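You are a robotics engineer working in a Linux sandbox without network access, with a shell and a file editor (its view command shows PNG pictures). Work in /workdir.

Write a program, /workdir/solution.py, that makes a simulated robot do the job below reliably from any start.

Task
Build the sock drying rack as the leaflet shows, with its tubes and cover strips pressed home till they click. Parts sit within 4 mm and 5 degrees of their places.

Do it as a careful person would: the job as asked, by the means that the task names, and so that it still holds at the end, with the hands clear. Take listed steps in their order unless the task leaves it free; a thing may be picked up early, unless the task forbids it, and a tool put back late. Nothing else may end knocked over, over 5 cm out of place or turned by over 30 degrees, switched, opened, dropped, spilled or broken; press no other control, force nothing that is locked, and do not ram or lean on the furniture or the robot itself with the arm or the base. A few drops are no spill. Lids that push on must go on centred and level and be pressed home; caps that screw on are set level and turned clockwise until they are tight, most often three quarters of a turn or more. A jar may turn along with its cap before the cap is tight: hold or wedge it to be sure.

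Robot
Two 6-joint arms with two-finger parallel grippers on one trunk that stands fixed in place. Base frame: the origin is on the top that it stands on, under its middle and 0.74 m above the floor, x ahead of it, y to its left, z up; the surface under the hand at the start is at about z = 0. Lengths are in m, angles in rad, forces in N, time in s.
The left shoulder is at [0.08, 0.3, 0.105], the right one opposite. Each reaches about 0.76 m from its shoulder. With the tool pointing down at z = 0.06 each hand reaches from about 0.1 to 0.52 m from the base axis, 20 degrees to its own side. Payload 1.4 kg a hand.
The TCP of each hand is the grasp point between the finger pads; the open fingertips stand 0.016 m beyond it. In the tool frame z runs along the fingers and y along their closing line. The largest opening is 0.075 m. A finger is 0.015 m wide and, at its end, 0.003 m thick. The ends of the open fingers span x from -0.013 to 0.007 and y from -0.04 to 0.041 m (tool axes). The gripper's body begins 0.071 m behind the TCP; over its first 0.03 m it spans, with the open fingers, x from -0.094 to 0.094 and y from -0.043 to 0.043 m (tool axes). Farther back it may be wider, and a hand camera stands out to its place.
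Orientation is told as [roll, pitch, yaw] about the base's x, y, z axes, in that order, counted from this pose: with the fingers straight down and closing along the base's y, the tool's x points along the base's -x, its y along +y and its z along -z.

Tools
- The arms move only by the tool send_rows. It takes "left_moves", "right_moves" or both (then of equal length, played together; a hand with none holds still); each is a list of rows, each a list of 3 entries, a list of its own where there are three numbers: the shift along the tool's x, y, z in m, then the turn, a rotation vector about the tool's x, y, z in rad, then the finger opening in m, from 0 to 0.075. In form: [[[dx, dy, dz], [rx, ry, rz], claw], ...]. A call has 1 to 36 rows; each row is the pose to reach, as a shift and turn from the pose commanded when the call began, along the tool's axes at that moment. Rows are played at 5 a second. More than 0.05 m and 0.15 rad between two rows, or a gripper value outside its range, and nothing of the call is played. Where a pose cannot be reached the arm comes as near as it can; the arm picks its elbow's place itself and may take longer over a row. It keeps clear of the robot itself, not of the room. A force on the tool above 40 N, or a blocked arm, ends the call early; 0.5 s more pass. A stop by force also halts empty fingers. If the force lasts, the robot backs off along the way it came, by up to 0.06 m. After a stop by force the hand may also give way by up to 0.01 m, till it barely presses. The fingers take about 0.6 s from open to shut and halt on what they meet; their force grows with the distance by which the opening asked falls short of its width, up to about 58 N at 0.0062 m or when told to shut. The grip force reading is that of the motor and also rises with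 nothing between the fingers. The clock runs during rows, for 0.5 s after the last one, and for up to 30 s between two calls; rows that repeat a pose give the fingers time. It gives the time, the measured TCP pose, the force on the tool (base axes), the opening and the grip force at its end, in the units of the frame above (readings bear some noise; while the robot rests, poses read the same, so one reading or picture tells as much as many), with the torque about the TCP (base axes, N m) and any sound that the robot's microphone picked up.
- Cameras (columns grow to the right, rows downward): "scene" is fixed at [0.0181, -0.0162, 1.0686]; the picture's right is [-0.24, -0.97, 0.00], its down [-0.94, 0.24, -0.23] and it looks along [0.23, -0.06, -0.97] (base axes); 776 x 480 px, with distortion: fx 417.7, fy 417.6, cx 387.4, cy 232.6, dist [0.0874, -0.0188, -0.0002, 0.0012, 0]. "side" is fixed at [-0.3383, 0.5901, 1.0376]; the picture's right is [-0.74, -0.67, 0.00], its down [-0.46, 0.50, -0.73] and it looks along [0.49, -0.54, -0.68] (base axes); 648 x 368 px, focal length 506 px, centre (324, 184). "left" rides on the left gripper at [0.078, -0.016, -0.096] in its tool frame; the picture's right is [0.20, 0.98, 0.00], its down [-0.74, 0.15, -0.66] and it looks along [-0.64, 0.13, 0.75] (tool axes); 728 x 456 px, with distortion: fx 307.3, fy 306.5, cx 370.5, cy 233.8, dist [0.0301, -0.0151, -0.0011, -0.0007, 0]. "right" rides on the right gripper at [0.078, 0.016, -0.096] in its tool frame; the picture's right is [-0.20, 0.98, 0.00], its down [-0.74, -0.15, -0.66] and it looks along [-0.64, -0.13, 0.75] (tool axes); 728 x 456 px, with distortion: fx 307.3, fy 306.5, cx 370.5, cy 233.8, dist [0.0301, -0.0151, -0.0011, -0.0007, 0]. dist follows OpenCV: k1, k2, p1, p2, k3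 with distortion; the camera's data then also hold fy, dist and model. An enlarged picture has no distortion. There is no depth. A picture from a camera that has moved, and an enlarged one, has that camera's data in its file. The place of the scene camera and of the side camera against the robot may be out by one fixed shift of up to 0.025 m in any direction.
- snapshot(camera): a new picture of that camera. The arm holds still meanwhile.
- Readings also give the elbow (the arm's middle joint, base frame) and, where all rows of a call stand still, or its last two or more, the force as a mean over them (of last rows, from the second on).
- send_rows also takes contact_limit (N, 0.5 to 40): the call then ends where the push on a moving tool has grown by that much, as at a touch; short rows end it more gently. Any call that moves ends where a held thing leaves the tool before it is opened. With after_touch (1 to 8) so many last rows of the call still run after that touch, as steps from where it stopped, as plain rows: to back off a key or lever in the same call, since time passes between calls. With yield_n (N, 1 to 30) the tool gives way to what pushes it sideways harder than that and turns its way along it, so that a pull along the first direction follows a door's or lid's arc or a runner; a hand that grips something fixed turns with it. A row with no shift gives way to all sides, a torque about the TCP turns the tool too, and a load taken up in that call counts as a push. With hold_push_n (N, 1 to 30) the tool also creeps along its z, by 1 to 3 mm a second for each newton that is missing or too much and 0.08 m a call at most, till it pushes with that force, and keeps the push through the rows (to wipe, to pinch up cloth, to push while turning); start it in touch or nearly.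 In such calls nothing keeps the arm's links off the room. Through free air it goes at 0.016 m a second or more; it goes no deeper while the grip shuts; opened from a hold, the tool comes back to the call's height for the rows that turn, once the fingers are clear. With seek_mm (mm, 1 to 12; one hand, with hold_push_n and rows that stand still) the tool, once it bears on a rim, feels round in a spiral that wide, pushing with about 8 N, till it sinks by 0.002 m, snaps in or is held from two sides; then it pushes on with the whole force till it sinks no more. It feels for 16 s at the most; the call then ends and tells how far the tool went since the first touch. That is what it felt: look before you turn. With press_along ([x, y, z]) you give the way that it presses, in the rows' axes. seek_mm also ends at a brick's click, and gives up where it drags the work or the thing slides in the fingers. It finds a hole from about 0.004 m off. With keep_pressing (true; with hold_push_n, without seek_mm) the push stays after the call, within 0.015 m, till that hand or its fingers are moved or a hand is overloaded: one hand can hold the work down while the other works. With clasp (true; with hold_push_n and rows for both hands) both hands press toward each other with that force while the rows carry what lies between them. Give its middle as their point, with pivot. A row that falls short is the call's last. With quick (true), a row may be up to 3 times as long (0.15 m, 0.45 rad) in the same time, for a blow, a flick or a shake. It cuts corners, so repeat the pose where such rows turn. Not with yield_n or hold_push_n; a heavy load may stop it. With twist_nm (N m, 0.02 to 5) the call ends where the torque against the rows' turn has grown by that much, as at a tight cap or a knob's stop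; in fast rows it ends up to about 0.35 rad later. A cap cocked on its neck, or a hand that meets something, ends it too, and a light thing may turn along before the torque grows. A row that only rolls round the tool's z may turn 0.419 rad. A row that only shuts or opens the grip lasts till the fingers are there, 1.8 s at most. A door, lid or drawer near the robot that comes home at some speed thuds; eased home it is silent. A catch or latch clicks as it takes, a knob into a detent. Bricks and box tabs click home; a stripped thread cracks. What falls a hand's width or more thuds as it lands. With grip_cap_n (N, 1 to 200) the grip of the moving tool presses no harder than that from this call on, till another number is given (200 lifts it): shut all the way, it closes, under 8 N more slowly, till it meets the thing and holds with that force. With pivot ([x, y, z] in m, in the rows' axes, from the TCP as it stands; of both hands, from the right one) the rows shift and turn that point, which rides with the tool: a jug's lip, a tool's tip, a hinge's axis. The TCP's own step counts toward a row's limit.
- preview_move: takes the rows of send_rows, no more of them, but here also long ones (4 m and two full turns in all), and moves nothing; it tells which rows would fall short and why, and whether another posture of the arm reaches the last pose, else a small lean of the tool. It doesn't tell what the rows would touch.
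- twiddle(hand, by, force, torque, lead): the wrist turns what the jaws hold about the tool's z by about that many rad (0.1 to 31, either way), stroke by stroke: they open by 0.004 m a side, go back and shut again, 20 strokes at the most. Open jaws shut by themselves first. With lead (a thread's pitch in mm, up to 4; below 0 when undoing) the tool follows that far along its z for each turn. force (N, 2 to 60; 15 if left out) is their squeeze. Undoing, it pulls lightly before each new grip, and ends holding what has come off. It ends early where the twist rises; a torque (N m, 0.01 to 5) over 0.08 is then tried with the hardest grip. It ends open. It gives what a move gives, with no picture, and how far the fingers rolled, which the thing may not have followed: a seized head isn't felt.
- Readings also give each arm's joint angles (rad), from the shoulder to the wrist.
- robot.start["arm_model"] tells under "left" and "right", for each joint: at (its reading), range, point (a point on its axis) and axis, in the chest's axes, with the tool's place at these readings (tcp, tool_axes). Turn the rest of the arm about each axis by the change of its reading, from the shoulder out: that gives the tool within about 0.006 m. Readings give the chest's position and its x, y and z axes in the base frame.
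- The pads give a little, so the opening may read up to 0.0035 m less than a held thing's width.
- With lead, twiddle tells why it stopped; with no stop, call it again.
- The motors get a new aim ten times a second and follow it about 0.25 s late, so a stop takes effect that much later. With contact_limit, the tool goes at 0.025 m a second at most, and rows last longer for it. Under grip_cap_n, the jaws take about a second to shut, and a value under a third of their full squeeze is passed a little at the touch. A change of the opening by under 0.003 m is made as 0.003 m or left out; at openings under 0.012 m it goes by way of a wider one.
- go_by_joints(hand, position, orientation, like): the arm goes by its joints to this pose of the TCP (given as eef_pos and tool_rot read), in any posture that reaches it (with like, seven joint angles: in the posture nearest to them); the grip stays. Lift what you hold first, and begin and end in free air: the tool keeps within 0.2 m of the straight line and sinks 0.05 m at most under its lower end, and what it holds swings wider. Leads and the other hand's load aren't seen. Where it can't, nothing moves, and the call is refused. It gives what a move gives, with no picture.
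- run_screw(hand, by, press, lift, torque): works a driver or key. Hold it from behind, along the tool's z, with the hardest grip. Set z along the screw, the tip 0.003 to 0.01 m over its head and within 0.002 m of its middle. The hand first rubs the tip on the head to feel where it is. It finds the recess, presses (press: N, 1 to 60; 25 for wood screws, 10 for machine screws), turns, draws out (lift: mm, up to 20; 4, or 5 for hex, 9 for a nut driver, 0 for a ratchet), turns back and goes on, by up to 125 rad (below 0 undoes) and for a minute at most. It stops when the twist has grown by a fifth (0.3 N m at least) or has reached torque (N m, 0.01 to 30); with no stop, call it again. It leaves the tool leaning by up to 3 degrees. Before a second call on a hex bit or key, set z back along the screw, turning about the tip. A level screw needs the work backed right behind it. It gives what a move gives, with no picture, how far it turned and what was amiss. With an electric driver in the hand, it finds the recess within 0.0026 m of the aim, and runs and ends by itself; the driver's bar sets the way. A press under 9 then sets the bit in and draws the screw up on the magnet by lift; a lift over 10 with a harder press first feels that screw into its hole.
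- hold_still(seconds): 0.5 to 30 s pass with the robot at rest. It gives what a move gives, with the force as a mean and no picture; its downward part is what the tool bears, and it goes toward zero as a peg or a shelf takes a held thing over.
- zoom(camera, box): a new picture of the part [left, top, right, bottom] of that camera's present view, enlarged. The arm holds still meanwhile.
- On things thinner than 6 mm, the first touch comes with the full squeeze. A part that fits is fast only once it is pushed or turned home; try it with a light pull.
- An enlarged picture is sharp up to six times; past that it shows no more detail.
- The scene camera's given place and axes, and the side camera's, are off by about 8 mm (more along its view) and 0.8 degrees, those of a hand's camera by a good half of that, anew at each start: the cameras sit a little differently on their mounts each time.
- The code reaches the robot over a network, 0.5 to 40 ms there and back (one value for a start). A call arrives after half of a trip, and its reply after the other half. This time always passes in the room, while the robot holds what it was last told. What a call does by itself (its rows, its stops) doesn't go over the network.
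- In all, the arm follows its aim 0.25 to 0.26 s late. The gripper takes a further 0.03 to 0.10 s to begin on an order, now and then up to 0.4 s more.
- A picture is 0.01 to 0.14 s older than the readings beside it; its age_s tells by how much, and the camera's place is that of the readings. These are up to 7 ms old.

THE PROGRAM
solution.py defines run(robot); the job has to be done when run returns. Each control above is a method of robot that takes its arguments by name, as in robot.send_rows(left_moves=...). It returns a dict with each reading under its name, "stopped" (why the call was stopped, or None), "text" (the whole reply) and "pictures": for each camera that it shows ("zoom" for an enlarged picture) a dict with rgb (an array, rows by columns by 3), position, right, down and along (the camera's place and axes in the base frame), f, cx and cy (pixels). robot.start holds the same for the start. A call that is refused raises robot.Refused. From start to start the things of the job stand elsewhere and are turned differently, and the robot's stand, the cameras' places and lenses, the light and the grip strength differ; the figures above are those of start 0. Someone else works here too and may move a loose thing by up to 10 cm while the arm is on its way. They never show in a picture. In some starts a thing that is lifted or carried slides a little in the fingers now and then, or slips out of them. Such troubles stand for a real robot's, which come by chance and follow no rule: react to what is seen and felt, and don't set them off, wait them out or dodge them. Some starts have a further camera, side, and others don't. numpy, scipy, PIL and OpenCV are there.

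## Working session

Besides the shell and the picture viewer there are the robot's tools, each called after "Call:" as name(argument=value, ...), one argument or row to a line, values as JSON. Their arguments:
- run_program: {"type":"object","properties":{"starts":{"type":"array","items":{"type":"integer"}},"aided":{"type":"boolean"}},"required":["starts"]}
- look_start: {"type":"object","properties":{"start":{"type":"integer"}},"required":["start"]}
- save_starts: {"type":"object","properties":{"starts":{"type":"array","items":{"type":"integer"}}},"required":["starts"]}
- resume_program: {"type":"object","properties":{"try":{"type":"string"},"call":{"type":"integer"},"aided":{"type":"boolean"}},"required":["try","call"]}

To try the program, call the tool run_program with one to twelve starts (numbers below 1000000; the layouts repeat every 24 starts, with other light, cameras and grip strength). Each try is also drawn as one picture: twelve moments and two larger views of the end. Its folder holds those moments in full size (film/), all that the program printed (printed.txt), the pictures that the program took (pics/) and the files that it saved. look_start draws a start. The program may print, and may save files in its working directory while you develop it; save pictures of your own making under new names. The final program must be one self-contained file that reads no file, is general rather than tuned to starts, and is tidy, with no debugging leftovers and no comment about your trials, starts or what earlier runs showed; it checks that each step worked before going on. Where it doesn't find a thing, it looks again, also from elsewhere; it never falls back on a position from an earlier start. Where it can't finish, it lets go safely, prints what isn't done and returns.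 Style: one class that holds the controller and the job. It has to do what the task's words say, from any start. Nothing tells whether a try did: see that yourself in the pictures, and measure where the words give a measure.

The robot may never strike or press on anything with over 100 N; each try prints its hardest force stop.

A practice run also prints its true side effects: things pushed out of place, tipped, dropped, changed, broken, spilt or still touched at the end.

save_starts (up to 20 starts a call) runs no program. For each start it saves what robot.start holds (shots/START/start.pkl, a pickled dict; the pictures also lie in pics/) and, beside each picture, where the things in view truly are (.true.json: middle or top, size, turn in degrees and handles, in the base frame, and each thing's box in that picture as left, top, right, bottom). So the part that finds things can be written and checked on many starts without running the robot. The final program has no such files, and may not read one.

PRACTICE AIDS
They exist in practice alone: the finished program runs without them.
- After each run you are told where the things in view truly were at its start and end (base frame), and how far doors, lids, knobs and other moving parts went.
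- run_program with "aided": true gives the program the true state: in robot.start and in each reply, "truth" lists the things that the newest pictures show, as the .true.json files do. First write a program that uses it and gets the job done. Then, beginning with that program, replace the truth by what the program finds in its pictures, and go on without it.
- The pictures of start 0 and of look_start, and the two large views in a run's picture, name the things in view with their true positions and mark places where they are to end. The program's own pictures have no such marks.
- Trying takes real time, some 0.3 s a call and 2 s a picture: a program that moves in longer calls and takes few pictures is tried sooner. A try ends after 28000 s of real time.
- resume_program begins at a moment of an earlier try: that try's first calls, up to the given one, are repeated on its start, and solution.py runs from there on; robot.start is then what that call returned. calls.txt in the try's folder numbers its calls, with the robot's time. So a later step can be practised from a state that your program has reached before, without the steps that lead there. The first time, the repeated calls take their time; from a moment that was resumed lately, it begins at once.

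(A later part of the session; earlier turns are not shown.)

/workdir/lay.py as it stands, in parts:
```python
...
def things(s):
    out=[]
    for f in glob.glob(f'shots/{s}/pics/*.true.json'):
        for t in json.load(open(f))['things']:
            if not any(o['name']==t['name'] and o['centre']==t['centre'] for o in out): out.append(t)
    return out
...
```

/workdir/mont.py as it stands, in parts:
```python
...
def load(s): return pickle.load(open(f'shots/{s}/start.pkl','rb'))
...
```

View /workdir/v/lay.png

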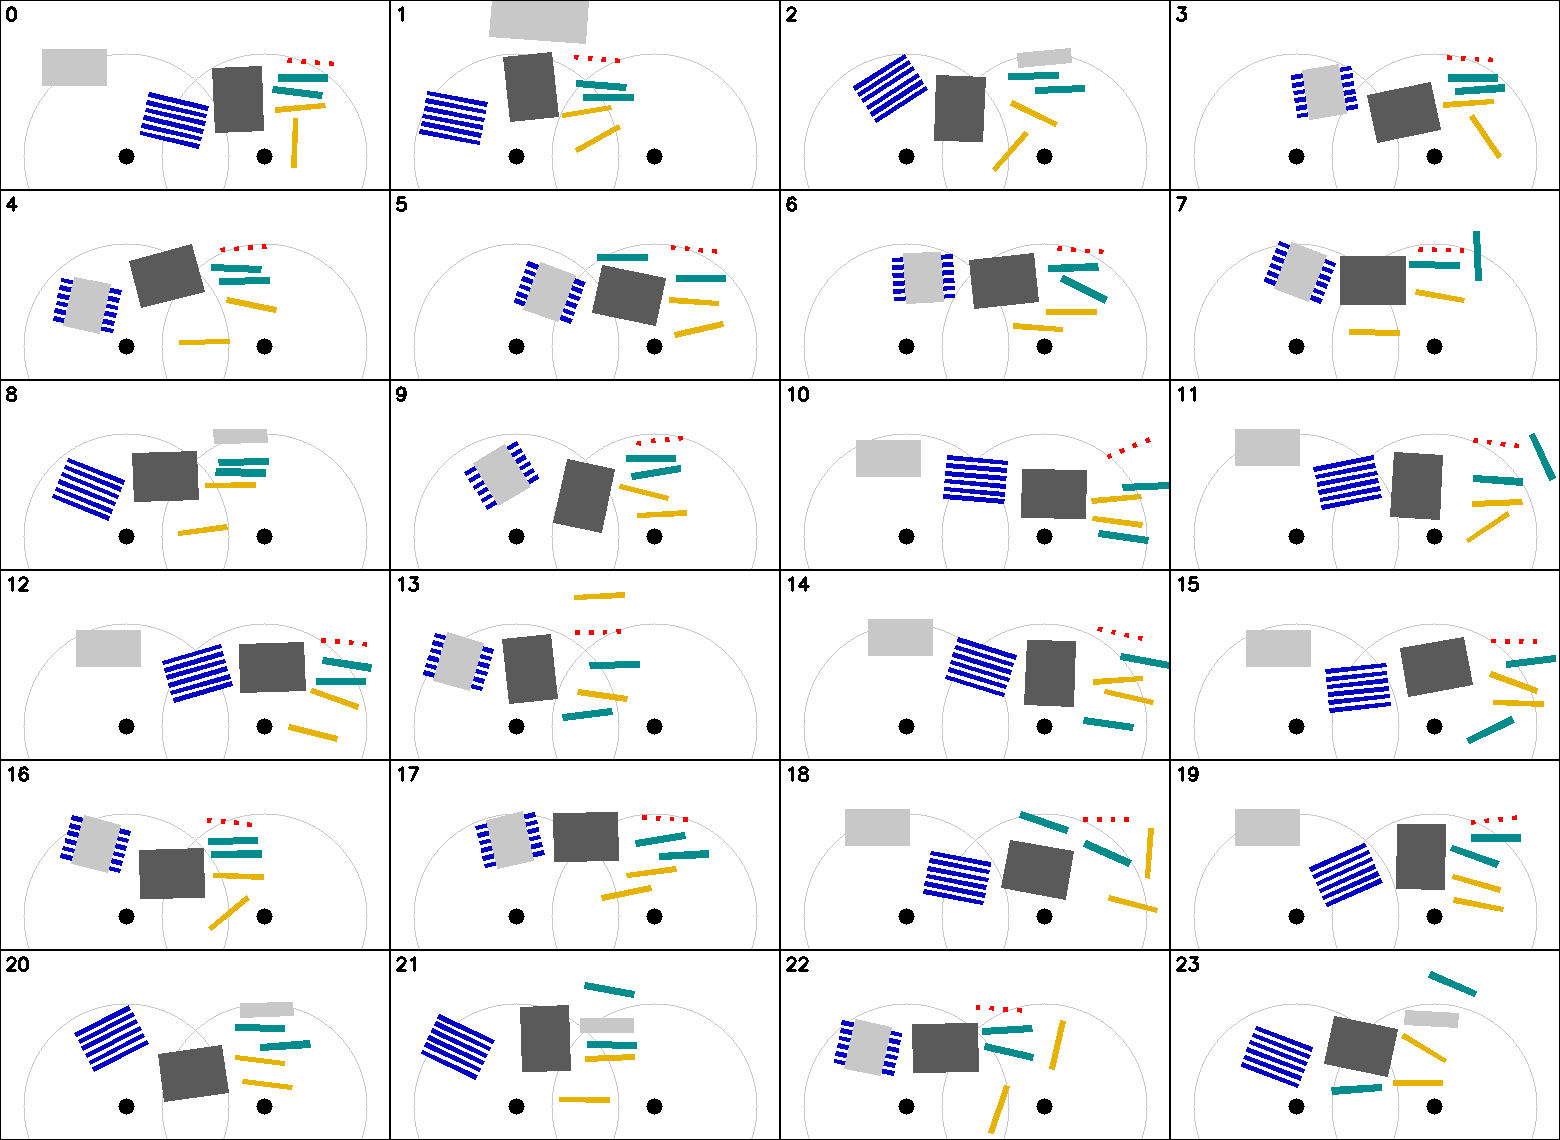

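```bash
cd /workdir; python3 -c "
from lay import *
for s in (1,2,3,4,8):
    for t in things(s):
        if t['name'] in ('leaflet','tube holder','rod rest'): print(s,t)
for t in things(3): print(t['name'],t['centre'],t['yaw'],t['tilt'],t['foot_top_z'])
"
cat > solution.py <<'E'
import numpy as np, pickle
def run(robot):
    tr=robot.start['truth']
    print(type(tr), tr if not isinstance(tr,dict) else {k:str(v)[:300] for k,v in tr.items()})
    for b in ([335,5,560,155],[335,25,450,95],[440,25,560,95],[335,85,450,150],[440,90,545,160],[355,160,470,215],[335,195,490,335],[175,160,335,300],[490,160,630,275]):
        r=robot.zoom(camera='scene',box=b)
        p=r['pictures']['zoom']; print({k:(v if k!='rgb' else v.shape) for k,v in p.items()})
    print(r['text']); print(r.keys())
E
```

```text
1 {'name': 'leaflet', 'centre': [0.66, 0.201, 0.133], 'size': [0.42, 0.193, 0.265], 'yaw': -94.0, 'tilt': 0, 'foot_top_z': [0.0, 0.265], 'box': [0, 149, 199, 368]}
2 {'name': 'tube holder', 'centre': [0.487, -0.302, 0.016], 'size': [0.23, 0.06, 0.032], 'yaw': -85.0, 'tilt': 0, 'foot_top_z': [0.0, 0.032], 'box': [168, 103, 229, 160]}
3 {'name': 'rod rest', 'centre': [0.34, 0.177, 0.013], 'size': [0.16, 0.215, 0.025], 'yaw': -81.0, 'tilt': 0, 'foot_top_z': [0.0, 0.025], 'box': [209, 242, 320, 319]}
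4 {'name': 'rod rest', 'centre': [0.238, 0.469, 0.013], 'size': [0.16, 0.215, 0.025], 'yaw': -102.0, 'tilt': 0, 'foot_top_z': [0.0, 0.025], 'box': [340, 226, 449, 342]}
8 {'name': 'tube holder', 'centre': [0.494, -0.198, 0.016], 'size': [0.23, 0.06, 0.032], 'yaw': -89.0, 'tilt': 0, 'foot_top_z': [0.0, 0.032], 'box': [327, 84, 374, 124]}
rack base [0.25, -0.168, 0.017] -78.0 0 [0.0, 0.034]
notched rail [0.349, -0.5, 0.024] 4.0 0 [0.0, 0.047]
notched rail [0.4, -0.47, 0.024] 0.0 0 [0.0, 0.047]
drying rod [0.255, 0.163, 0.023] -81.0 8 [0.014, 0.032]
drying rod [0.289, 0.168, 0.023] -81.0 8 [0.014, 0.032]
drying rod [0.322, 0.174, 0.023] -81.0 8 [0.014, 0.032]
drying rod [0.356, 0.179, 0.023] -81.0 8 [0.014, 0.032]
drying rod [0.389, 0.185, 0.023] -81.0 8 [0.014, 0.032]
drying rod [0.423, 0.19, 0.023] -81.0 8 [0.014, 0.032]
upright tube [0.487, -0.368, 0.085] -95.0 0 [0.005, 0.165]
upright tube [0.484, -0.427, 0.085] -93.0 0 [0.005, 0.165]
upright tube [0.482, -0.487, 0.085] -93.0 0 [0.005, 0.165]
upright tube [0.479, -0.547, 0.085] -93.0 0 [0.005, 0.165]
cover strip [0.145, -0.523, 0.005] -56.0 0 [0.0, 0.01]
cover strip [0.291, -0.45, 0.005] 4.0 0 [0.0, 0.01]
rod rest [0.34, 0.177, 0.013] -81.0 0 [0.0, 0.025]
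```

Call:
run_program(
  starts=[5],
  aided=true,
)

```text
start 5: the program ran to its end; ended at 0 s after 9 calls; force stops 0; side effects: none; picture: runs/003_start5/film.png
truly, at the start (base frame, m): rack base middle [0.28, -0.192, 0.017], turned -102.0 degrees; notched rail middle [0.446, -0.163, 0.024], turned 0.0 degrees; notched rail middle [0.355, -0.505, 0.024], turned -180.0 degrees; drying rod middle [0.213, 0.182, 0.023], turned -110.0 degrees; drying rod middle [0.245, 0.171, 0.023], turned -110.0 degrees; drying rod middle [0.277, 0.16, 0.023], turned -110.0 degrees; drying rod middle [0.31, 0.148, 0.023], turned -110.0 degrees; drying rod middle [0.342, 0.137, 0.023], turned -110.0 degrees; drying rod middle [0.374, 0.126, 0.023], turned -110.0 degrees; upright tube middle [0.488, -0.384, 0.085], turned -95.0 degrees; upright tube middle [0.483, -0.444, 0.085], turned -95.0 degrees; upright tube middle [0.478, -0.504, 0.085], turned -95.0 degrees; upright tube middle [0.473, -0.563, 0.085], turned -95.0 degrees; cover strip middle [0.133, -0.495, 0.005], turned -167.0 degrees; cover strip middle [0.254, -0.474, 0.005], turned -4.0 degrees; rod rest middle [0.294, 0.154, 0.013], turned -110.0 degrees
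truly, at the end (base frame, m): rack base middle [0.28, -0.192, 0.017], turned -102.0 degrees; notched rail middle [0.446, -0.163, 0.024], turned 0.0 degrees; notched rail middle [0.355, -0.505, 0.024], turned -180.0 degrees; drying rod middle [0.213, 0.182, 0.023], turned -110.0 degrees; drying rod middle [0.245, 0.171, 0.023], turned -110.0 degrees; drying rod middle [0.277, 0.16, 0.023], turned -110.0 degrees; drying rod middle [0.31, 0.148, 0.023], turned -110.0 degrees; drying rod middle [0.342, 0.137, 0.023], turned -110.0 degrees; drying rod middle [0.374, 0.126, 0.023], turned -110.0 degrees; upright tube middle [0.488, -0.384, 0.085], turned -95.0 degrees; upright tube middle [0.483, -0.444, 0.085], turned -95.0 degrees; upright tube middle [0.478, -0.504, 0.085], turned -95.0 degrees; upright tube middle [0.473, -0.563, 0.085], turned -95.0 degrees; cover strip middle [0.133, -0.495, 0.005], turned -167.0 degrees; cover strip middle [0.254, -0.474, 0.005], turned -4.0 degrees; rod rest middle [0.294, 0.154, 0.013], turned -110.0 degrees
025]}]
{'position': array([-0.0259, -0.2139,  1.4104]), 'right': array([ 0.1901, -0.9818,  0.    ]), 'down': array([-0.949 , -0.1837, -0.2562]), 'along': array([ 0.2515,  0.0487, -0.9666]), 'f': 2106.1, 'cx': 195.1, 'cy': 730.7, 'age_s': 0.022, 'rgb': (481, 776, 3)}
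{'position': array([-0.0259, -0.2139,  1.4104]), 'right': array([ 0.1901, -0.9818,  0.    ]), 'down': array([-0.949 , -0.1837, -0.2562]), 'along': array([ 0.2515,  0.0487, -0.9666]), 'f': 4399.2, 'cx': 354.1, 'cy': 1401.9, 'age_s': 0.028, 'rgb': (481, 776, 3)}
{'position': array([-0.0259, -0.2139,  1.4104]), 'right': array([ 0.1901, -0.9818,  0.    ]), 'down': array([-0.949 , -0.1837, -0.2562]), 'along': array([ 0.2515,  0.0487, -0.9666]), 'f': 4241.5, 'cx': -339.9, 'cy': 1357.6, 'age_s': 0.025, 'rgb': (481, 776, 3)}
{'position': array([-0.0259, -0.2139,  1.4104]), 'right': array([ 0.1901, -0.9818,  0.    ]), 'down': array([-0.949 , -0.1837, -0.2562]), 'along': array([ 0.2515,  0.0487, -0.9666]), 'f': 4389.8, 'cx': 353.8, 'cy': 1015.8, 'age_s': 0.031, 'rgb': (481, 776, 3)}
{'position': array([-0.0259, -0.2139,  1.4104]), 'right': array([ 0.1901, -0.9818,  0.    ]), 'down': array([-0.949 , -0.1837, -0.2562]), 'along': array([ 0.2515,  0.0487, -0.9666]), 'f': 4474.3, 'cx': -331.9, 'cy': 978.2, 'age_s': 0.028, 'rgb': (481, 776, 3)}
{'position': array([-0.0259, -0.2139,  1.4104]), 'right': array([ 0.1901, -0.9818,  0.    ]), 'down': array([-0.949 , -0.1837, -0.2562]), 'along': array([ 0.2515,  0.0487, -0.9666]), 'f': 4383.5, 'cx': 218.9, 'cy': 544.9, 'age_s': 0.034, 'rgb': (481, 776, 3)}
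{'position': array([-0.0259, -0.2139,  1.4104]), 'right': array([ 0.1901, -0.9818,  0.    ]), 'down': array([-0.949 , -0.1837, -0.2562]), 'along': array([ 0.2515,  0.0487, -0.9666]), 'f': 2233.2, 'cx': 302.0, 'cy': 129.2, 'age_s': 0.031, 'rgb': (481, 776, 3)}
{'position': array([-0.0259, -0.2139,  1.4104]), 'right': array([ 0.1901, -0.9818,  0.    ]), 'down': array([-0.949 , -0.1837, -0.2562]), 'along': array([ 0.2515,  0.0487, -0.9666]), 'f': 2233.2, 'cx': 840.4, 'cy': 249.3, 'age_s': 0.047, 'rgb': (481, 776, 3)}
{'position': array([-0.0259, -0.2139,  1.4104]), 'right': array([ 0.1901, -0.9818,  0.    ]), 'down': array([-0.949 , -0.1837, -0.2562]), 'along': array([ 0.2515,  0.0487, -0.9666]), 'f': 2724.8, 'cx': -329.3, 'cy': 303.5, 'age_s': 0.044, 'rgb': (481, 776, 3)}
4.20 times; it has an f, cx and cy of its own
dict_keys(['stopped', 'text', '4.20 times; it has an f, cx and cy of its own', 'truth', 'pictures'])
```

```bash
cd /workdir; ls -R runs/003_start5 | head -60; cat > tile.py <<'E'
import sys,cv2,numpy as np
out,cols=sys.argv[1],int(sys.argv[2]); fs=sys.argv[3:]
sc=1.0
if fs[0].replace('.','').isdigit(): sc=float(fs[0]); fs=fs[1:]
ims=[cv2.imread(f) for f in fs]
H=max(i.shape[0] for i in ims);W=max(i.shape[1] for i in ims)
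ims=[cv2.copyMakeBorder(i,0,H-i.shape[0],0,W-i.shape[1],0) for i in ims]
while len(ims)%cols: ims.append(ims[0]*0)
im=np.vstack([np.hstack(ims[i:i+cols]) for i in range(0,len(ims),cols)])
cv2.imwrite(out,cv2.resize(im,None,fx=sc,fy=sc,interpolation=cv2.INTER_AREA))
E
P=runs/003_start5/pics; ls $P/*zoom*.png; python3 tile.py v/a.png 2 $(ls $P/*zoom*.png | sed -n '2,5p');python3 tile.py v/b.png 2 $(ls $P/*zoom*.png | sed -n '6,9p')
```

```text
runs/003_start5:
calls.txt
film
film.png
pics
printed.txt
solution.py

runs/003_start5/film:
00_0s.png
01_0s.png
02_0s.png
03_0s.png
04_0s.png
05_0s.png
06_0s.png
07_0s.png
08_0s.png
09_0s.png
10_0s.png
11_0s.png

runs/003_start5/pics:
000_left.json
000_left.png
000_right.json
000_right.png
000_scene.json
000_scene.png
000_side.json
000_side.png
001_zoom.json
001_zoom.png
002_zoom.json
002_zoom.png
003_zoom.json
003_zoom.png
004_zoom.json
004_zoom.png
005_zoom.json
005_zoom.png
006_zoom.json
006_zoom.png
007_zoom.json
007_zoom.png
008_zoom.json
008_zoom.png
009_zoom.json
009_zoom.png
runs/003_start5/pics/001_zoom.png
runs/003_start5/pics/002_zoom.png
runs/003_start5/pics/003_zoom.png
runs/003_start5/pics/004_zoom.png
runs/003_start5/pics/005_zoom.png
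runs/003_start5/pics/006_zoom.png
runs/003_start5/pics/007_zoom.png
runs/003_start5/pics/008_zoom.png
runs/003_start5/pics/009_zoom.png
```

View /workdir/v/a.png

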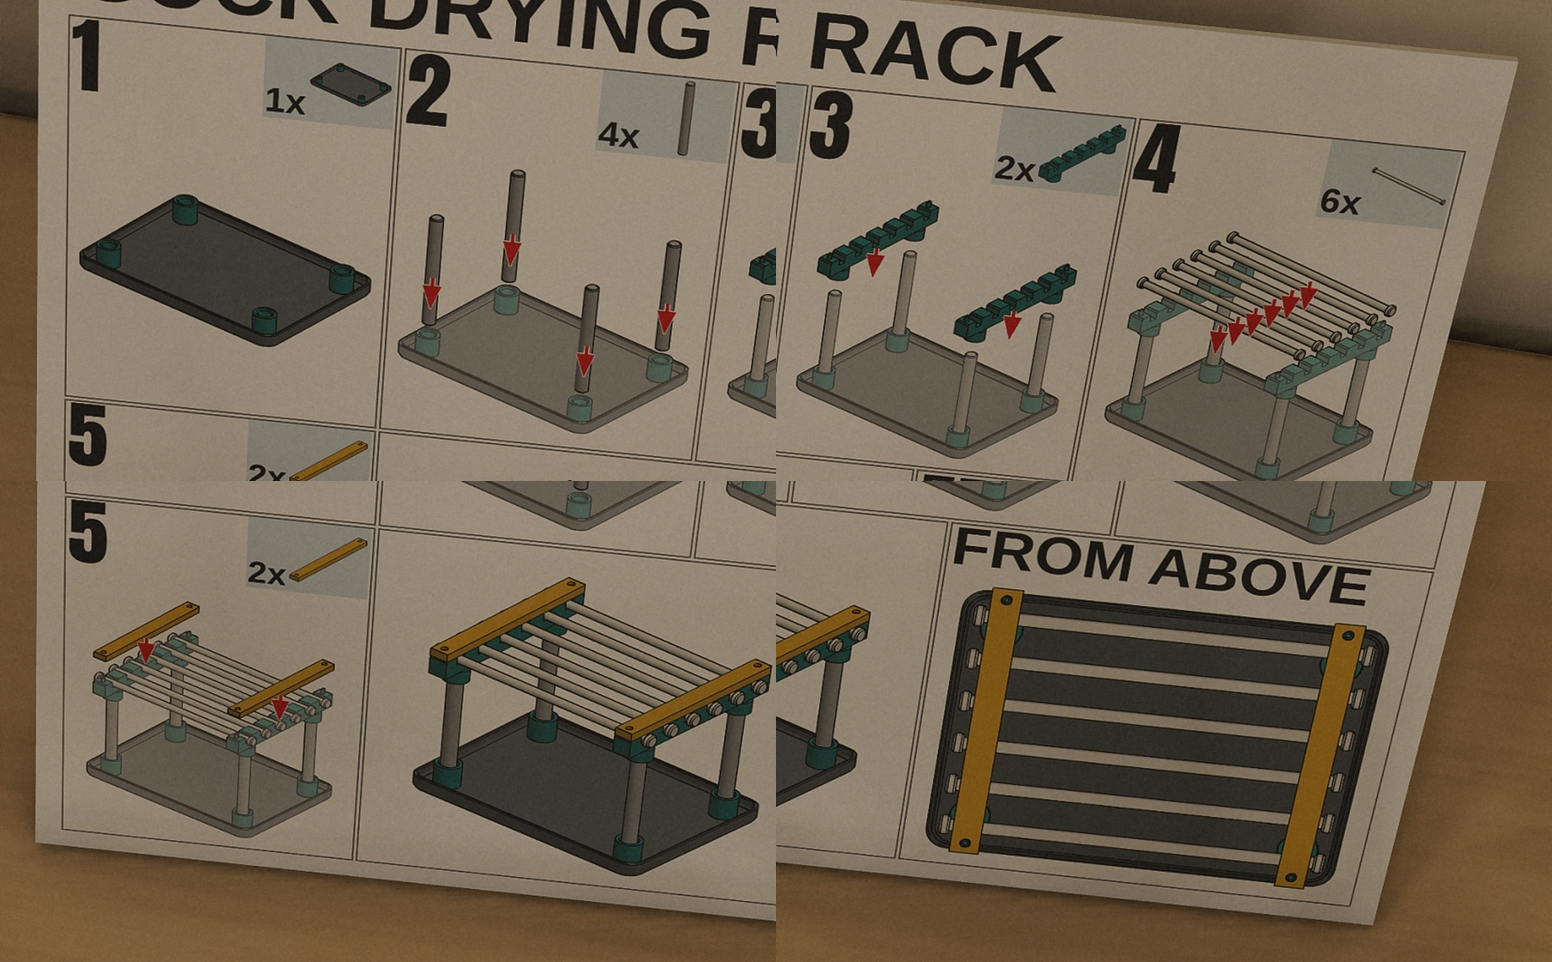

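View /workdir/v/b.png

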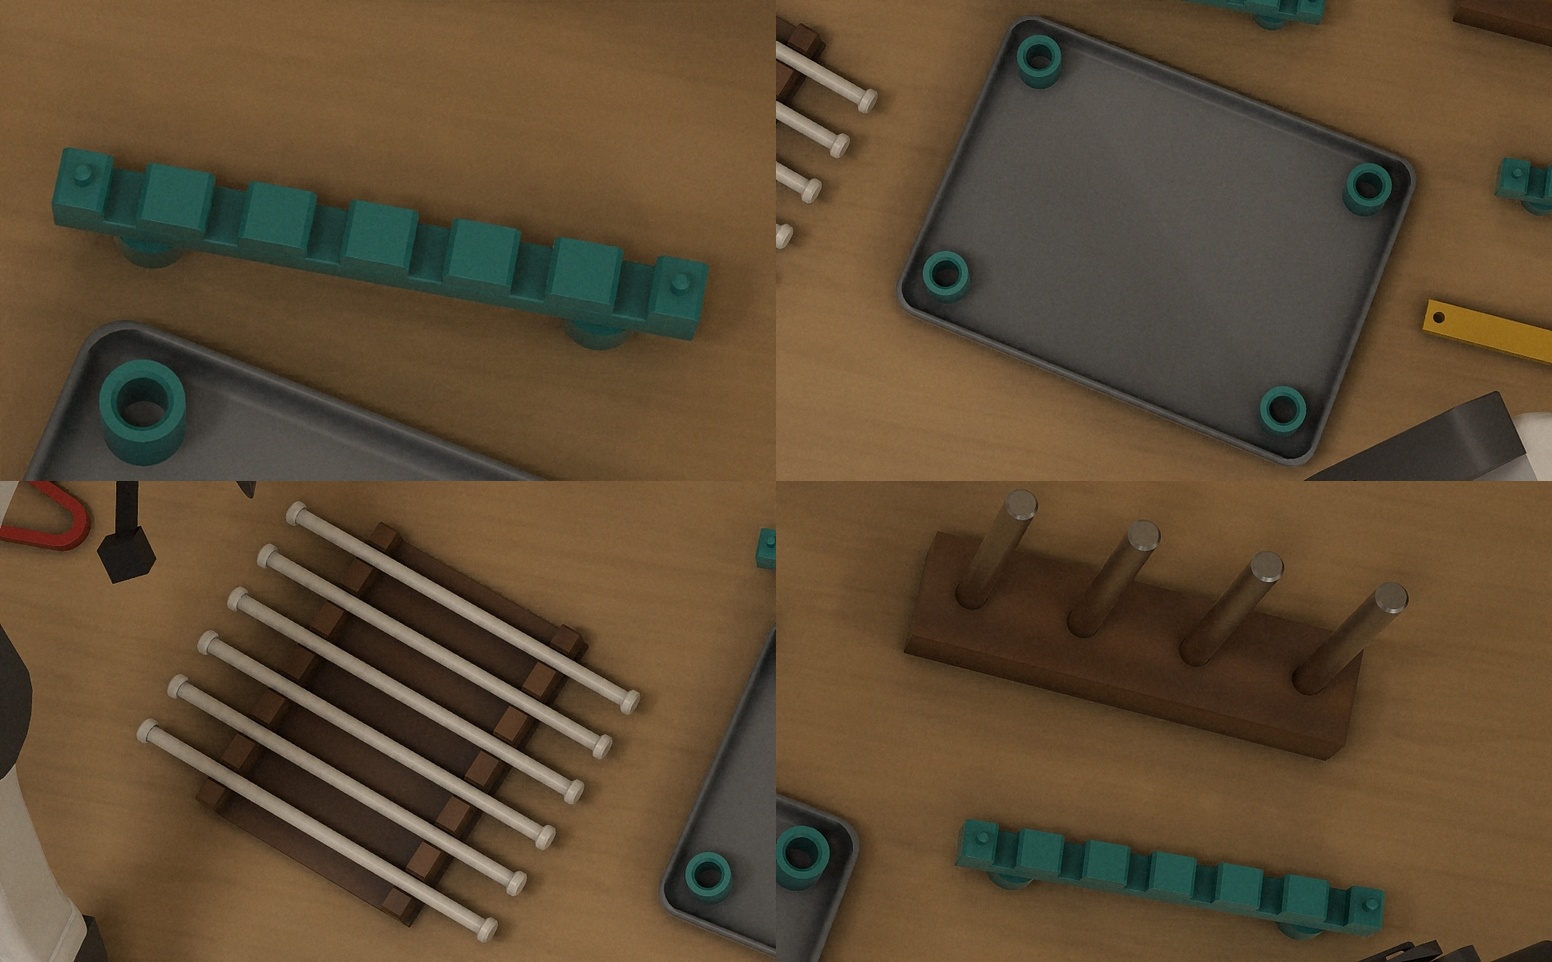

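```bash
cd /workdir; mkdir -p src
cat > src/kin.py <<'E'
import numpy as np
import cv2
from scipy.spatial.transform import Rotation

UP = np.array([0.0, 0.0, 1.0])
TOOL_DOWN = np.diag([-1.0, 1.0, -1.0])


def unit(v):
    v = np.asarray(v, float)
    return v / np.maximum(np.linalg.norm(v, axis=-1, keepdims=True), 1e-12)


def rot(vector):
    return cv2.Rodrigues(np.asarray(vector, float))[0]


def rotvec(matrix):
    return Rotation.from_matrix(matrix).as_rotvec()


def pose(matrix=None, place=(0, 0, 0)):
    T = np.eye(4)
    if matrix is not None:
        T[:3, :3] = matrix
    T[:3, 3] = place
    return T


def inv(T):
    return pose(T[:3, :3].T, -T[:3, :3].T @ T[:3, 3])


def apply(T, points):
    return np.asarray(points, float) @ T[:3, :3].T + T[:3, 3]


ARM_FOOT = {"left": np.array([0.06, 0.3, 0.105]), "right": np.array([0.06, -0.3, 0.105])}
Q_LOW = np.array([-2.58, -1.5359, 0.0349, -1.5359, -1.5359, -2.0595])
Q_HIGH = np.array([2.58, 2.0595, 3.0543, 1.5359, 1.5359, 2.0595])
TCP_OFFSET = np.array([0.0440, 0.0, 0.1661])


def fk(hand, q):
    T = pose(rot([0, 0, q[0]]), ARM_FOOT[hand])
    T = T @ pose(rot([0, q[1], 0]), [0.02, 0, 0])
    T = T @ pose(rot([0, q[2], 0]), [0, 0, 0.264])
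    T = T @ pose(rot([0, q[3], 0]), [-0.06, 0, 0.245])
    T = T @ pose(rot([q[4], 0, 0]), [0, 0, 0.0741])
    T = T @ pose(rot([0, 0, q[5]]))
    return T @ pose(None, TCP_OFFSET)


def ik(hand, T):
    R = T[:3, :3]
    w = T[:3, 3] - R @ TCP_OFFSET - ARM_FOOT[hand]
    yaw = np.arctan2(w[1], w[0])
    L = rot([0, 0, -yaw]) @ R
    side = -np.arcsin(np.clip(L[1, 2], -1, 1))
    pitch = np.arctan2(L[0, 2], L[2, 2]) % (2 * np.pi)
    roll = np.arctan2(L[1, 0], L[1, 1])
    r = np.hypot(w[0], w[1]) - 0.02 - 0.0741 * np.sin(pitch)
    h = w[2] - 0.0741 * np.cos(pitch)
    a, b = 0.264, np.hypot(0.245, 0.06)
    c = (r * r + h * h - a * a - b * b) / (2 * a * b)
    if abs(c) > 1:
        return None
    bend = np.arccos(c)
    lift = np.arctan2(r, h) - np.arctan2(b * np.sin(bend), a + b * c)
    elbow = bend + np.arctan2(0.06, 0.245)
    return np.array([yaw, lift, elbow, pitch - lift - elbow, side, roll])


def read_pose(reply, hand):
    turn = Rotation.from_euler("xyz", reply[hand + "_tool_rot"]).as_matrix()
    return pose(turn @ TOOL_DOWN, reply[hand + "_eef_pos"])


def tool_angles(T):
    return Rotation.from_matrix(T[:3, :3] @ TOOL_DOWN).as_euler("xyz")
E
cat > t1.py <<'E'
import sys; sys.path.insert(0,'src')
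from kin import *; from mont import load
np.set_printoptions(precision=4,suppress=True)
for s in (0,3,4,8,13):
    d=load(s)
    for h in('left','right'):
        m=d['arm_model'][h]
        T=pose(np.array(m['tool_axes']).T,np.array(m['tcp'])+[0,0,.105])
        print(h,ik(h,T),np.array(m['at']),ik(h,read_pose(d,h)), m['point'][0],d['chest position'])
E
python3 t1.py
```

```text
left [-0.0087  0.4332  1.3306  1.3788  0.0165 -0.0164] [0.0087 0.433  0.     1.3308 1.3788 1.5542 0.0164] [-0.0082  0.4339  1.3296  1.3798  0.016  -0.0152] [0.06, 0.3, -0.0409] [-0.0001, -0.0002, 0.105]
right [-1.0896  0.3974  1.3833  1.3734  0.0012 -1.0685] [-1.0898  0.3974  0.      1.3828  1.3738  1.5718 -1.0687] [-1.0891  0.3969  1.3835  1.3733  0.0013 -1.0681] [0.06, -0.3, -0.0409] [-0.0001, -0.0002, 0.105]
left [-0.0091  0.434   1.336   1.3695  0.0181 -0.0186] [0.0091 0.4339 0.     1.336  1.3696 1.5526 0.0187] [-0.0099  0.4346  1.3351  1.3696  0.017  -0.0189] [0.06, 0.3, -0.0409] [0.0002, 0.0001, 0.1049]
right [-0.9537  0.0515  1.7863  1.3234  0.0068 -0.9386] [-0.9538  0.0517  0.      1.786   1.3237  1.5776 -0.9386] [-0.9539  0.0529  1.7842  1.3249  0.0074 -0.9377] [0.06, -0.3, -0.0409] [0.0002, 0.0001, 0.1049]
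left [ 0.9014  0.0675  1.8031  1.2961 -0.0014  0.8825] [-0.9015  0.0672  0.      1.8031  1.2963  1.5722 -0.8826] [ 0.9012  0.0688  1.8017  1.2973 -0.0004  0.882 ] [0.06, 0.3, -0.0409] [-0.0, -0.0002, 0.1049]
right [ 0.0082  0.4449  1.2888  1.4102 -0.017   0.0175] [0.0082 0.4451 0.     1.2884 1.4106 1.5539 0.0175] [ 0.0076  0.4457  1.2878  1.4108 -0.018   0.0166] [0.06, -0.3, -0.0409] [-0.0, -0.0002, 0.1049]
left [ 0.9722  0.4065  1.397   1.3192 -0.005   0.9506] [-0.9723  0.4063  0.      1.3968  1.3195  1.5759 -0.9507] [ 0.9721  0.4062  1.3974  1.3192 -0.0048  0.9511] [0.06, 0.3, -0.0409] [0.0, 0.0002, 0.1049]
right [ 0.0094  0.4323  1.2906  1.4126 -0.0194  0.02  ] [0.0094 0.4323 0.     1.2901 1.4128 1.5513 0.0199] [ 0.0095  0.4321  1.2903  1.4128 -0.0189  0.0195] [0.06, -0.3, -0.0409] [0.0, 0.0002, 0.1049]
left [ 1.0297  0.0362  1.7975  1.3322 -0.0017  1.0151] [-1.0297  0.0363  0.      1.7972  1.3324  1.5725 -1.0151] [ 1.0296  0.035   1.7987  1.3315 -0.0019  1.0155] [0.06, 0.3, -0.0409] [-0.0003, -0.0001, 0.1052]
right [ 0.0099  0.4498  1.2625  1.4487 -0.0162  0.0155] [0.0098 0.4498 0.     1.2624 1.449  1.5546 0.0154] [ 0.0095  0.4491  1.2639  1.4473 -0.0163  0.0155] [0.06, -0.3, -0.0409] [-0.0003, -0.0001, 0.1052]
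```

```bash
cd /workdir; cat > src/e1.py <<'E'

import os, pickle, time
def project(p, X):
    d = np.asarray(X) - p['position']
    x = d @ p['right'] / (d @ p['along']); y = d @ p['down'] / (d @ p['along'])
    k = 1
    if p.get('dist') is not None:
        r2 = x*x+y*y; k = 1+p['dist'][0]*r2+p['dist'][1]*r2*r2
    return np.array([p['cx']+p['f']*x*k, p['cy']+p['f']*y*k])
def run(robot):
    print(os.getcwd(), [a for a in dir(robot) if not a.startswith('_')])
    sc = robot.start['pictures']['scene']
    log=[]
    for q, gap in (([-0.9,-0.2,1.1,0.67,0,0],.075),([-0.9,-0.2,1.1,0.67,0,1.57],.075),([-0.9,-0.2,1.1,0.67,0,-1.57],.02),([-0.9,-0.2,1.1,0.67,0,0],.02),([-0.9,-0.0,1.3,-1.3,0,0],.02)):
        T = fk('left', q)
        r = robot.go_by_joints(hand='left', position=T[:3,3].tolist(), orientation=tool_angles(T).tolist())
        print(r['text'])
        t=time.time()
        r = robot.send_rows(left_moves=[[[0,0,0],[0,0,0],gap]]*3)
        print(time.time()-t, r['text'], list(r['pictures']), list(r))
        print(q, ik('left', read_pose(r,'left')))
        c = project(sc, apply(T,[-0.01,0,-0.09]))
        z = robot.zoom(camera='scene', box=[int(c[0]-240),int(max(0,c[1]-150)),int(c[0]+240),int(c[1]+150)])
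        log.append((r,z))
    pickle.dump(log, open('log.pkl','wb'))
E
cat src/kin.py src/e1.py > solution.py
```

```text
(no output)
```

Call:
run_program(
  starts=[17],
)

```text
start 17: the program crashed; ended at 5 s after 6 calls; force stops 0; side effects: none; picture: runs/004_start17/film.png
truly, at the start (base frame, m): rack base middle [0.405, -0.004, 0.017], turned -89.0 degrees; notched rail middle [0.325, -0.43, 0.024], turned -177.0 degrees; notched rail middle [0.394, -0.33, 0.024], turned 9.0 degrees; drying rod middle [0.308, 0.307, 0.023], turned -77.0 degrees; drying rod middle [0.341, 0.315, 0.023], turned -77.0 degrees; drying rod middle [0.374, 0.322, 0.023], turned -77.0 degrees; drying rod middle [0.407, 0.33, 0.023], turned -77.0 degrees; drying rod middle [0.44, 0.337, 0.023], turned -77.0 degrees; drying rod middle [0.473, 0.345, 0.023], turned -77.0 degrees; upright tube middle [0.488, -0.258, 0.085], turned -92.0 degrees; upright tube middle [0.485, -0.318, 0.085], turned -92.0 degrees; upright tube middle [0.483, -0.378, 0.085], turned -92.0 degrees; upright tube middle [0.48, -0.438, 0.085], turned -92.0 degrees; cover strip middle [0.161, -0.18, 0.005], turned -168.0 degrees; cover strip middle [0.251, -0.289, 0.005], turned 7.0 degrees; rod rest middle [0.391, 0.326, 0.013], turned -77.0 degrees
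truly, at the end (base frame, m): rack base middle [0.405, -0.004, 0.017], turned -89.0 degrees; notched rail middle [0.325, -0.43, 0.024], turned -177.0 degrees; notched rail middle [0.394, -0.33, 0.024], turned 9.0 degrees; drying rod middle [0.308, 0.307, 0.023], turned -77.0 degrees; drying rod middle [0.341, 0.315, 0.023], turned -77.0 degrees; drying rod middle [0.374, 0.322, 0.023], turned -77.0 degrees; drying rod middle [0.407, 0.33, 0.023], turned -77.0 degrees; drying rod middle [0.44, 0.337, 0.023], turned -77.0 degrees; drying rod middle [0.473, 0.345, 0.023], turned -77.0 degrees; upright tube middle [0.488, -0.258, 0.085], turned -92.0 degrees; upright tube middle [0.485, -0.318, 0.085], turned -92.0 degrees; upright tube middle [0.483, -0.378, 0.085], turned -92.0 degrees; upright tube middle [0.48, -0.438, 0.085], turned -92.0 degrees; cover strip middle [0.161, -0.18, 0.005], turned -168.0 degrees; cover strip middle [0.251, -0.289, 0.005], turned 7.0 degrees; tube holder middle [0.484, -0.348, 0.016], turned -92.0 degrees
_elbow: [0.0389, 0.326, 0.3639]
right_eef_pos: [0.2569, -0.4753, 0.1226]
right_tool_rot: [0.01, 0.021, -0.021]
right_ft_force: [-0.4, -0.3, -0.5]
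right_ft_torque: [0.0, 0.01, 0.0]
right_finger_gap: 0.0749
right_grasp_force: 0.1
right_joint angles: [-0.63, 0.12, 0.0, 1.712, 1.333, 1.574, -0.609]
right_elbow: [0.102, -0.331, 0.3673]
chest position: [0.0001, 0.0002, 0.1049]
chest axes: [[1.0, 0.0, 0.0], [0.0, 1.0, 0.0], [0.0, 0.0, 1.0]]
0.5488781929016113 time: 5.0
left_eef_pos: [0.3187, 0.0459, 0.5635]
left_tool_rot: [1.569, -0.016, -2.471]
left_ft_force: [0.6, 1.5, -0.3]
left_mean force: [0.2, 0.77, -0.61]
left_ft_torque: [-0.03, 0.06, 0.0]
left_finger_gap: 0.0749
left_grasp_force: 0.0
left_joint angles: [0.895, -0.202, 0.0, 1.093, 0.684, 1.566, -1.555]
left_elbow: [0.0389, 0.326, 0.3639]
right_eef_pos: [0.2569, -0.4753, 0.1226]
right_tool_rot: [0.01, 0.021, -0.021]
right_ft_force: [0.0, 0.6, -0.5]
right_mean force: [0.11, 0.1, -0.01]
right_ft_torque: [0.0, 0.0, -0.01]
right_finger_gap: 0.0749
right_grasp_force: 0.2
right_joint angles: [-0.63, 0.12, 0.0, 1.712, 1.333, 1.574, -0.609]
right_elbow: [0.102, -0.331, 0.3673]
left joints allow a turn about the tool's z of: [0.349, -3.491]
chest position: [0.0001, 0.0002, 0.1049]
chest axes: [[1.0, 0.0, 0.0], [0.0, 1.0, 0.0], [0.0, 0.0, 1.0]] [] ['stopped', 'text', 'time', 'left_eef_pos', 'left_tool_rot', 'left_ft_force', 'left_mean force', 'left_ft_torque', 'left_finger_gap', 'left_grasp_force', 'left_joint angles', 'left_elbow', 'right_eef_pos', 'right_tool_rot', 'right_ft_force', 'right_mean force', 'right_ft_torque', 'right_finger_gap', 'right_grasp_force', 'right_joint angles', 'right_elbow', "left joints allow a turn about the tool's z of", 'chest position', 'chest axes', 'pictures']
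[-0.9, -0.2, 1.1, 0.67, 0, 1.57] [-0.89618152 -0.20132146  1.0904226   0.68349129  0.00405088  1.55480358]
Traceback (most recent call last):
  File "solution.py", line 103, in run
    z = robot.zoom(camera='scene', box=[int(c[0]-240),int(max(0,c[1]-150)),int(c[0]+240),int(c[1]+150)])
Refused: -11 is not a number from 0 to 776
```

```bash
cd /workdir; head -1 runs/004_start17/printed.txt; sed -i 's/int(c\[0\]-240)/int(max(0,c[0]-240))/; s/print(r\[.text.\])$/pass/; s/print(time.time()-t, r.*/pass/' src/e1.py; cat src/kin.py src/e1.py > solution.py
```

```text
/workdir/runs/004_start17 ['Refused', 'start']
```

Call:
run_program(
  starts=[17],
  aided=true,
)

```text
start 17: the program crashed; ended at 11 s after 13 calls; force stops 0; side effects: none; picture: runs/005_start17/film.png
truly, at the start (base frame, m): rack base middle [0.405, -0.004, 0.017], turned -89.0 degrees; notched rail middle [0.325, -0.43, 0.024], turned -177.0 degrees; notched rail middle [0.394, -0.33, 0.024], turned 9.0 degrees; drying rod middle [0.308, 0.307, 0.023], turned -77.0 degrees; drying rod middle [0.341, 0.315, 0.023], turned -77.0 degrees; drying rod middle [0.374, 0.322, 0.023], turned -77.0 degrees; drying rod middle [0.407, 0.33, 0.023], turned -77.0 degrees; drying rod middle [0.44, 0.337, 0.023], turned -77.0 degrees; drying rod middle [0.473, 0.345, 0.023], turned -77.0 degrees; upright tube middle [0.488, -0.258, 0.085], turned -92.0 degrees; upright tube middle [0.485, -0.318, 0.085], turned -92.0 degrees; upright tube middle [0.483, -0.378, 0.085], turned -92.0 degrees; upright tube middle [0.48, -0.438, 0.085], turned -92.0 degrees; cover strip middle [0.161, -0.18, 0.005], turned -168.0 degrees; cover strip middle [0.251, -0.289, 0.005], turned 7.0 degrees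; rod rest middle [0.391, 0.326, 0.013], turned -77.0 degrees
truly, at the end (base frame, m): rack base middle [0.405, -0.004, 0.017], turned -89.0 degrees; notched rail middle [0.325, -0.43, 0.024], turned -177.0 degrees; notched rail middle [0.394, -0.33, 0.024], turned 9.0 degrees; drying rod middle [0.308, 0.307, 0.023], turned -77.0 degrees; drying rod middle [0.341, 0.315, 0.023], turned -77.0 degrees; drying rod middle [0.374, 0.322, 0.023], turned -77.0 degrees; drying rod middle [0.407, 0.33, 0.023], turned -77.0 degrees; drying rod middle [0.44, 0.337, 0.023], turned -77.0 degrees; drying rod middle [0.473, 0.345, 0.023], turned -77.0 degrees; upright tube middle [0.488, -0.258, 0.085], turned -92.0 degrees; upright tube middle [0.485, -0.318, 0.085], turned -92.0 degrees; upright tube middle [0.483, -0.378, 0.085], turned -92.0 degrees; upright tube middle [0.48, -0.438, 0.085], turned -92.0 degrees; cover strip middle [0.161, -0.18, 0.005], turned -168.0 degrees; cover strip middle [0.251, -0.289, 0.005], turned 7.0 degrees; tube holder middle [0.484, -0.348, 0.016], turned -92.0 degrees
/workdir/runs/005_start17 ['Refused', 'start']
[-0.9, -0.2, 1.1, 0.67, 0, 0] [-0.89750839 -0.20100888  1.09048776  0.67964338  0.00148099 -0.01268884]
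[-0.9, -0.2, 1.1, 0.67, 0, 1.57] [-8.98823526e-01 -1.99544429e-01  1.08865810e+00  6.80479101e-01
 -6.36702797e-04  1.55679708e+00]
[-0.9, -0.2, 1.1, 0.67, 0, -1.57] [-8.98272409e-01 -2.02673609e-01  1.09455697e+00  6.77709382e-01
  5.38361172e-04 -1.55879697e+00]
[-0.9, -0.2, 1.1, 0.67, 0, 0] [-0.89686359 -0.20161572  1.09292443  0.67901053  0.00413384 -0.01078775]
Traceback (most recent call last):
  File "solution.py", line 96, in run
    r = robot.go_by_joints(hand='left', position=T[:3,3].tolist(), orientation=tool_angles(T).tolist())
Refused: it found no way there; nothing moved
```

```bash
cd /workdir; P=runs/005_start17/pics; ls $P; python3 tile.py v/a.png 2 $P/*zoom*.png; cat runs/005_start17/calls.txt
```

```text
000_left.json
000_left.png
000_right.json
000_right.png
000_scene.json
000_scene.png
000_side.json
000_side.png
003_zoom.json
003_zoom.png
006_zoom.json
006_zoom.png
010_zoom.json
010_zoom.png
013_zoom.json
013_zoom.png
1 1.4 s go_by_joints
2 2.5 s send_rows
3 2.5 s zoom
4 3.8 s go_by_joints
5 5.0 s send_rows
6 5.0 s zoom
7 6.8 s go_by_joints
8 8.4 s send_rows
9 8.4 s zoom
10 9.7 s go_by_joints
11 10.8 s send_rows
12 10.8 s zoom
```

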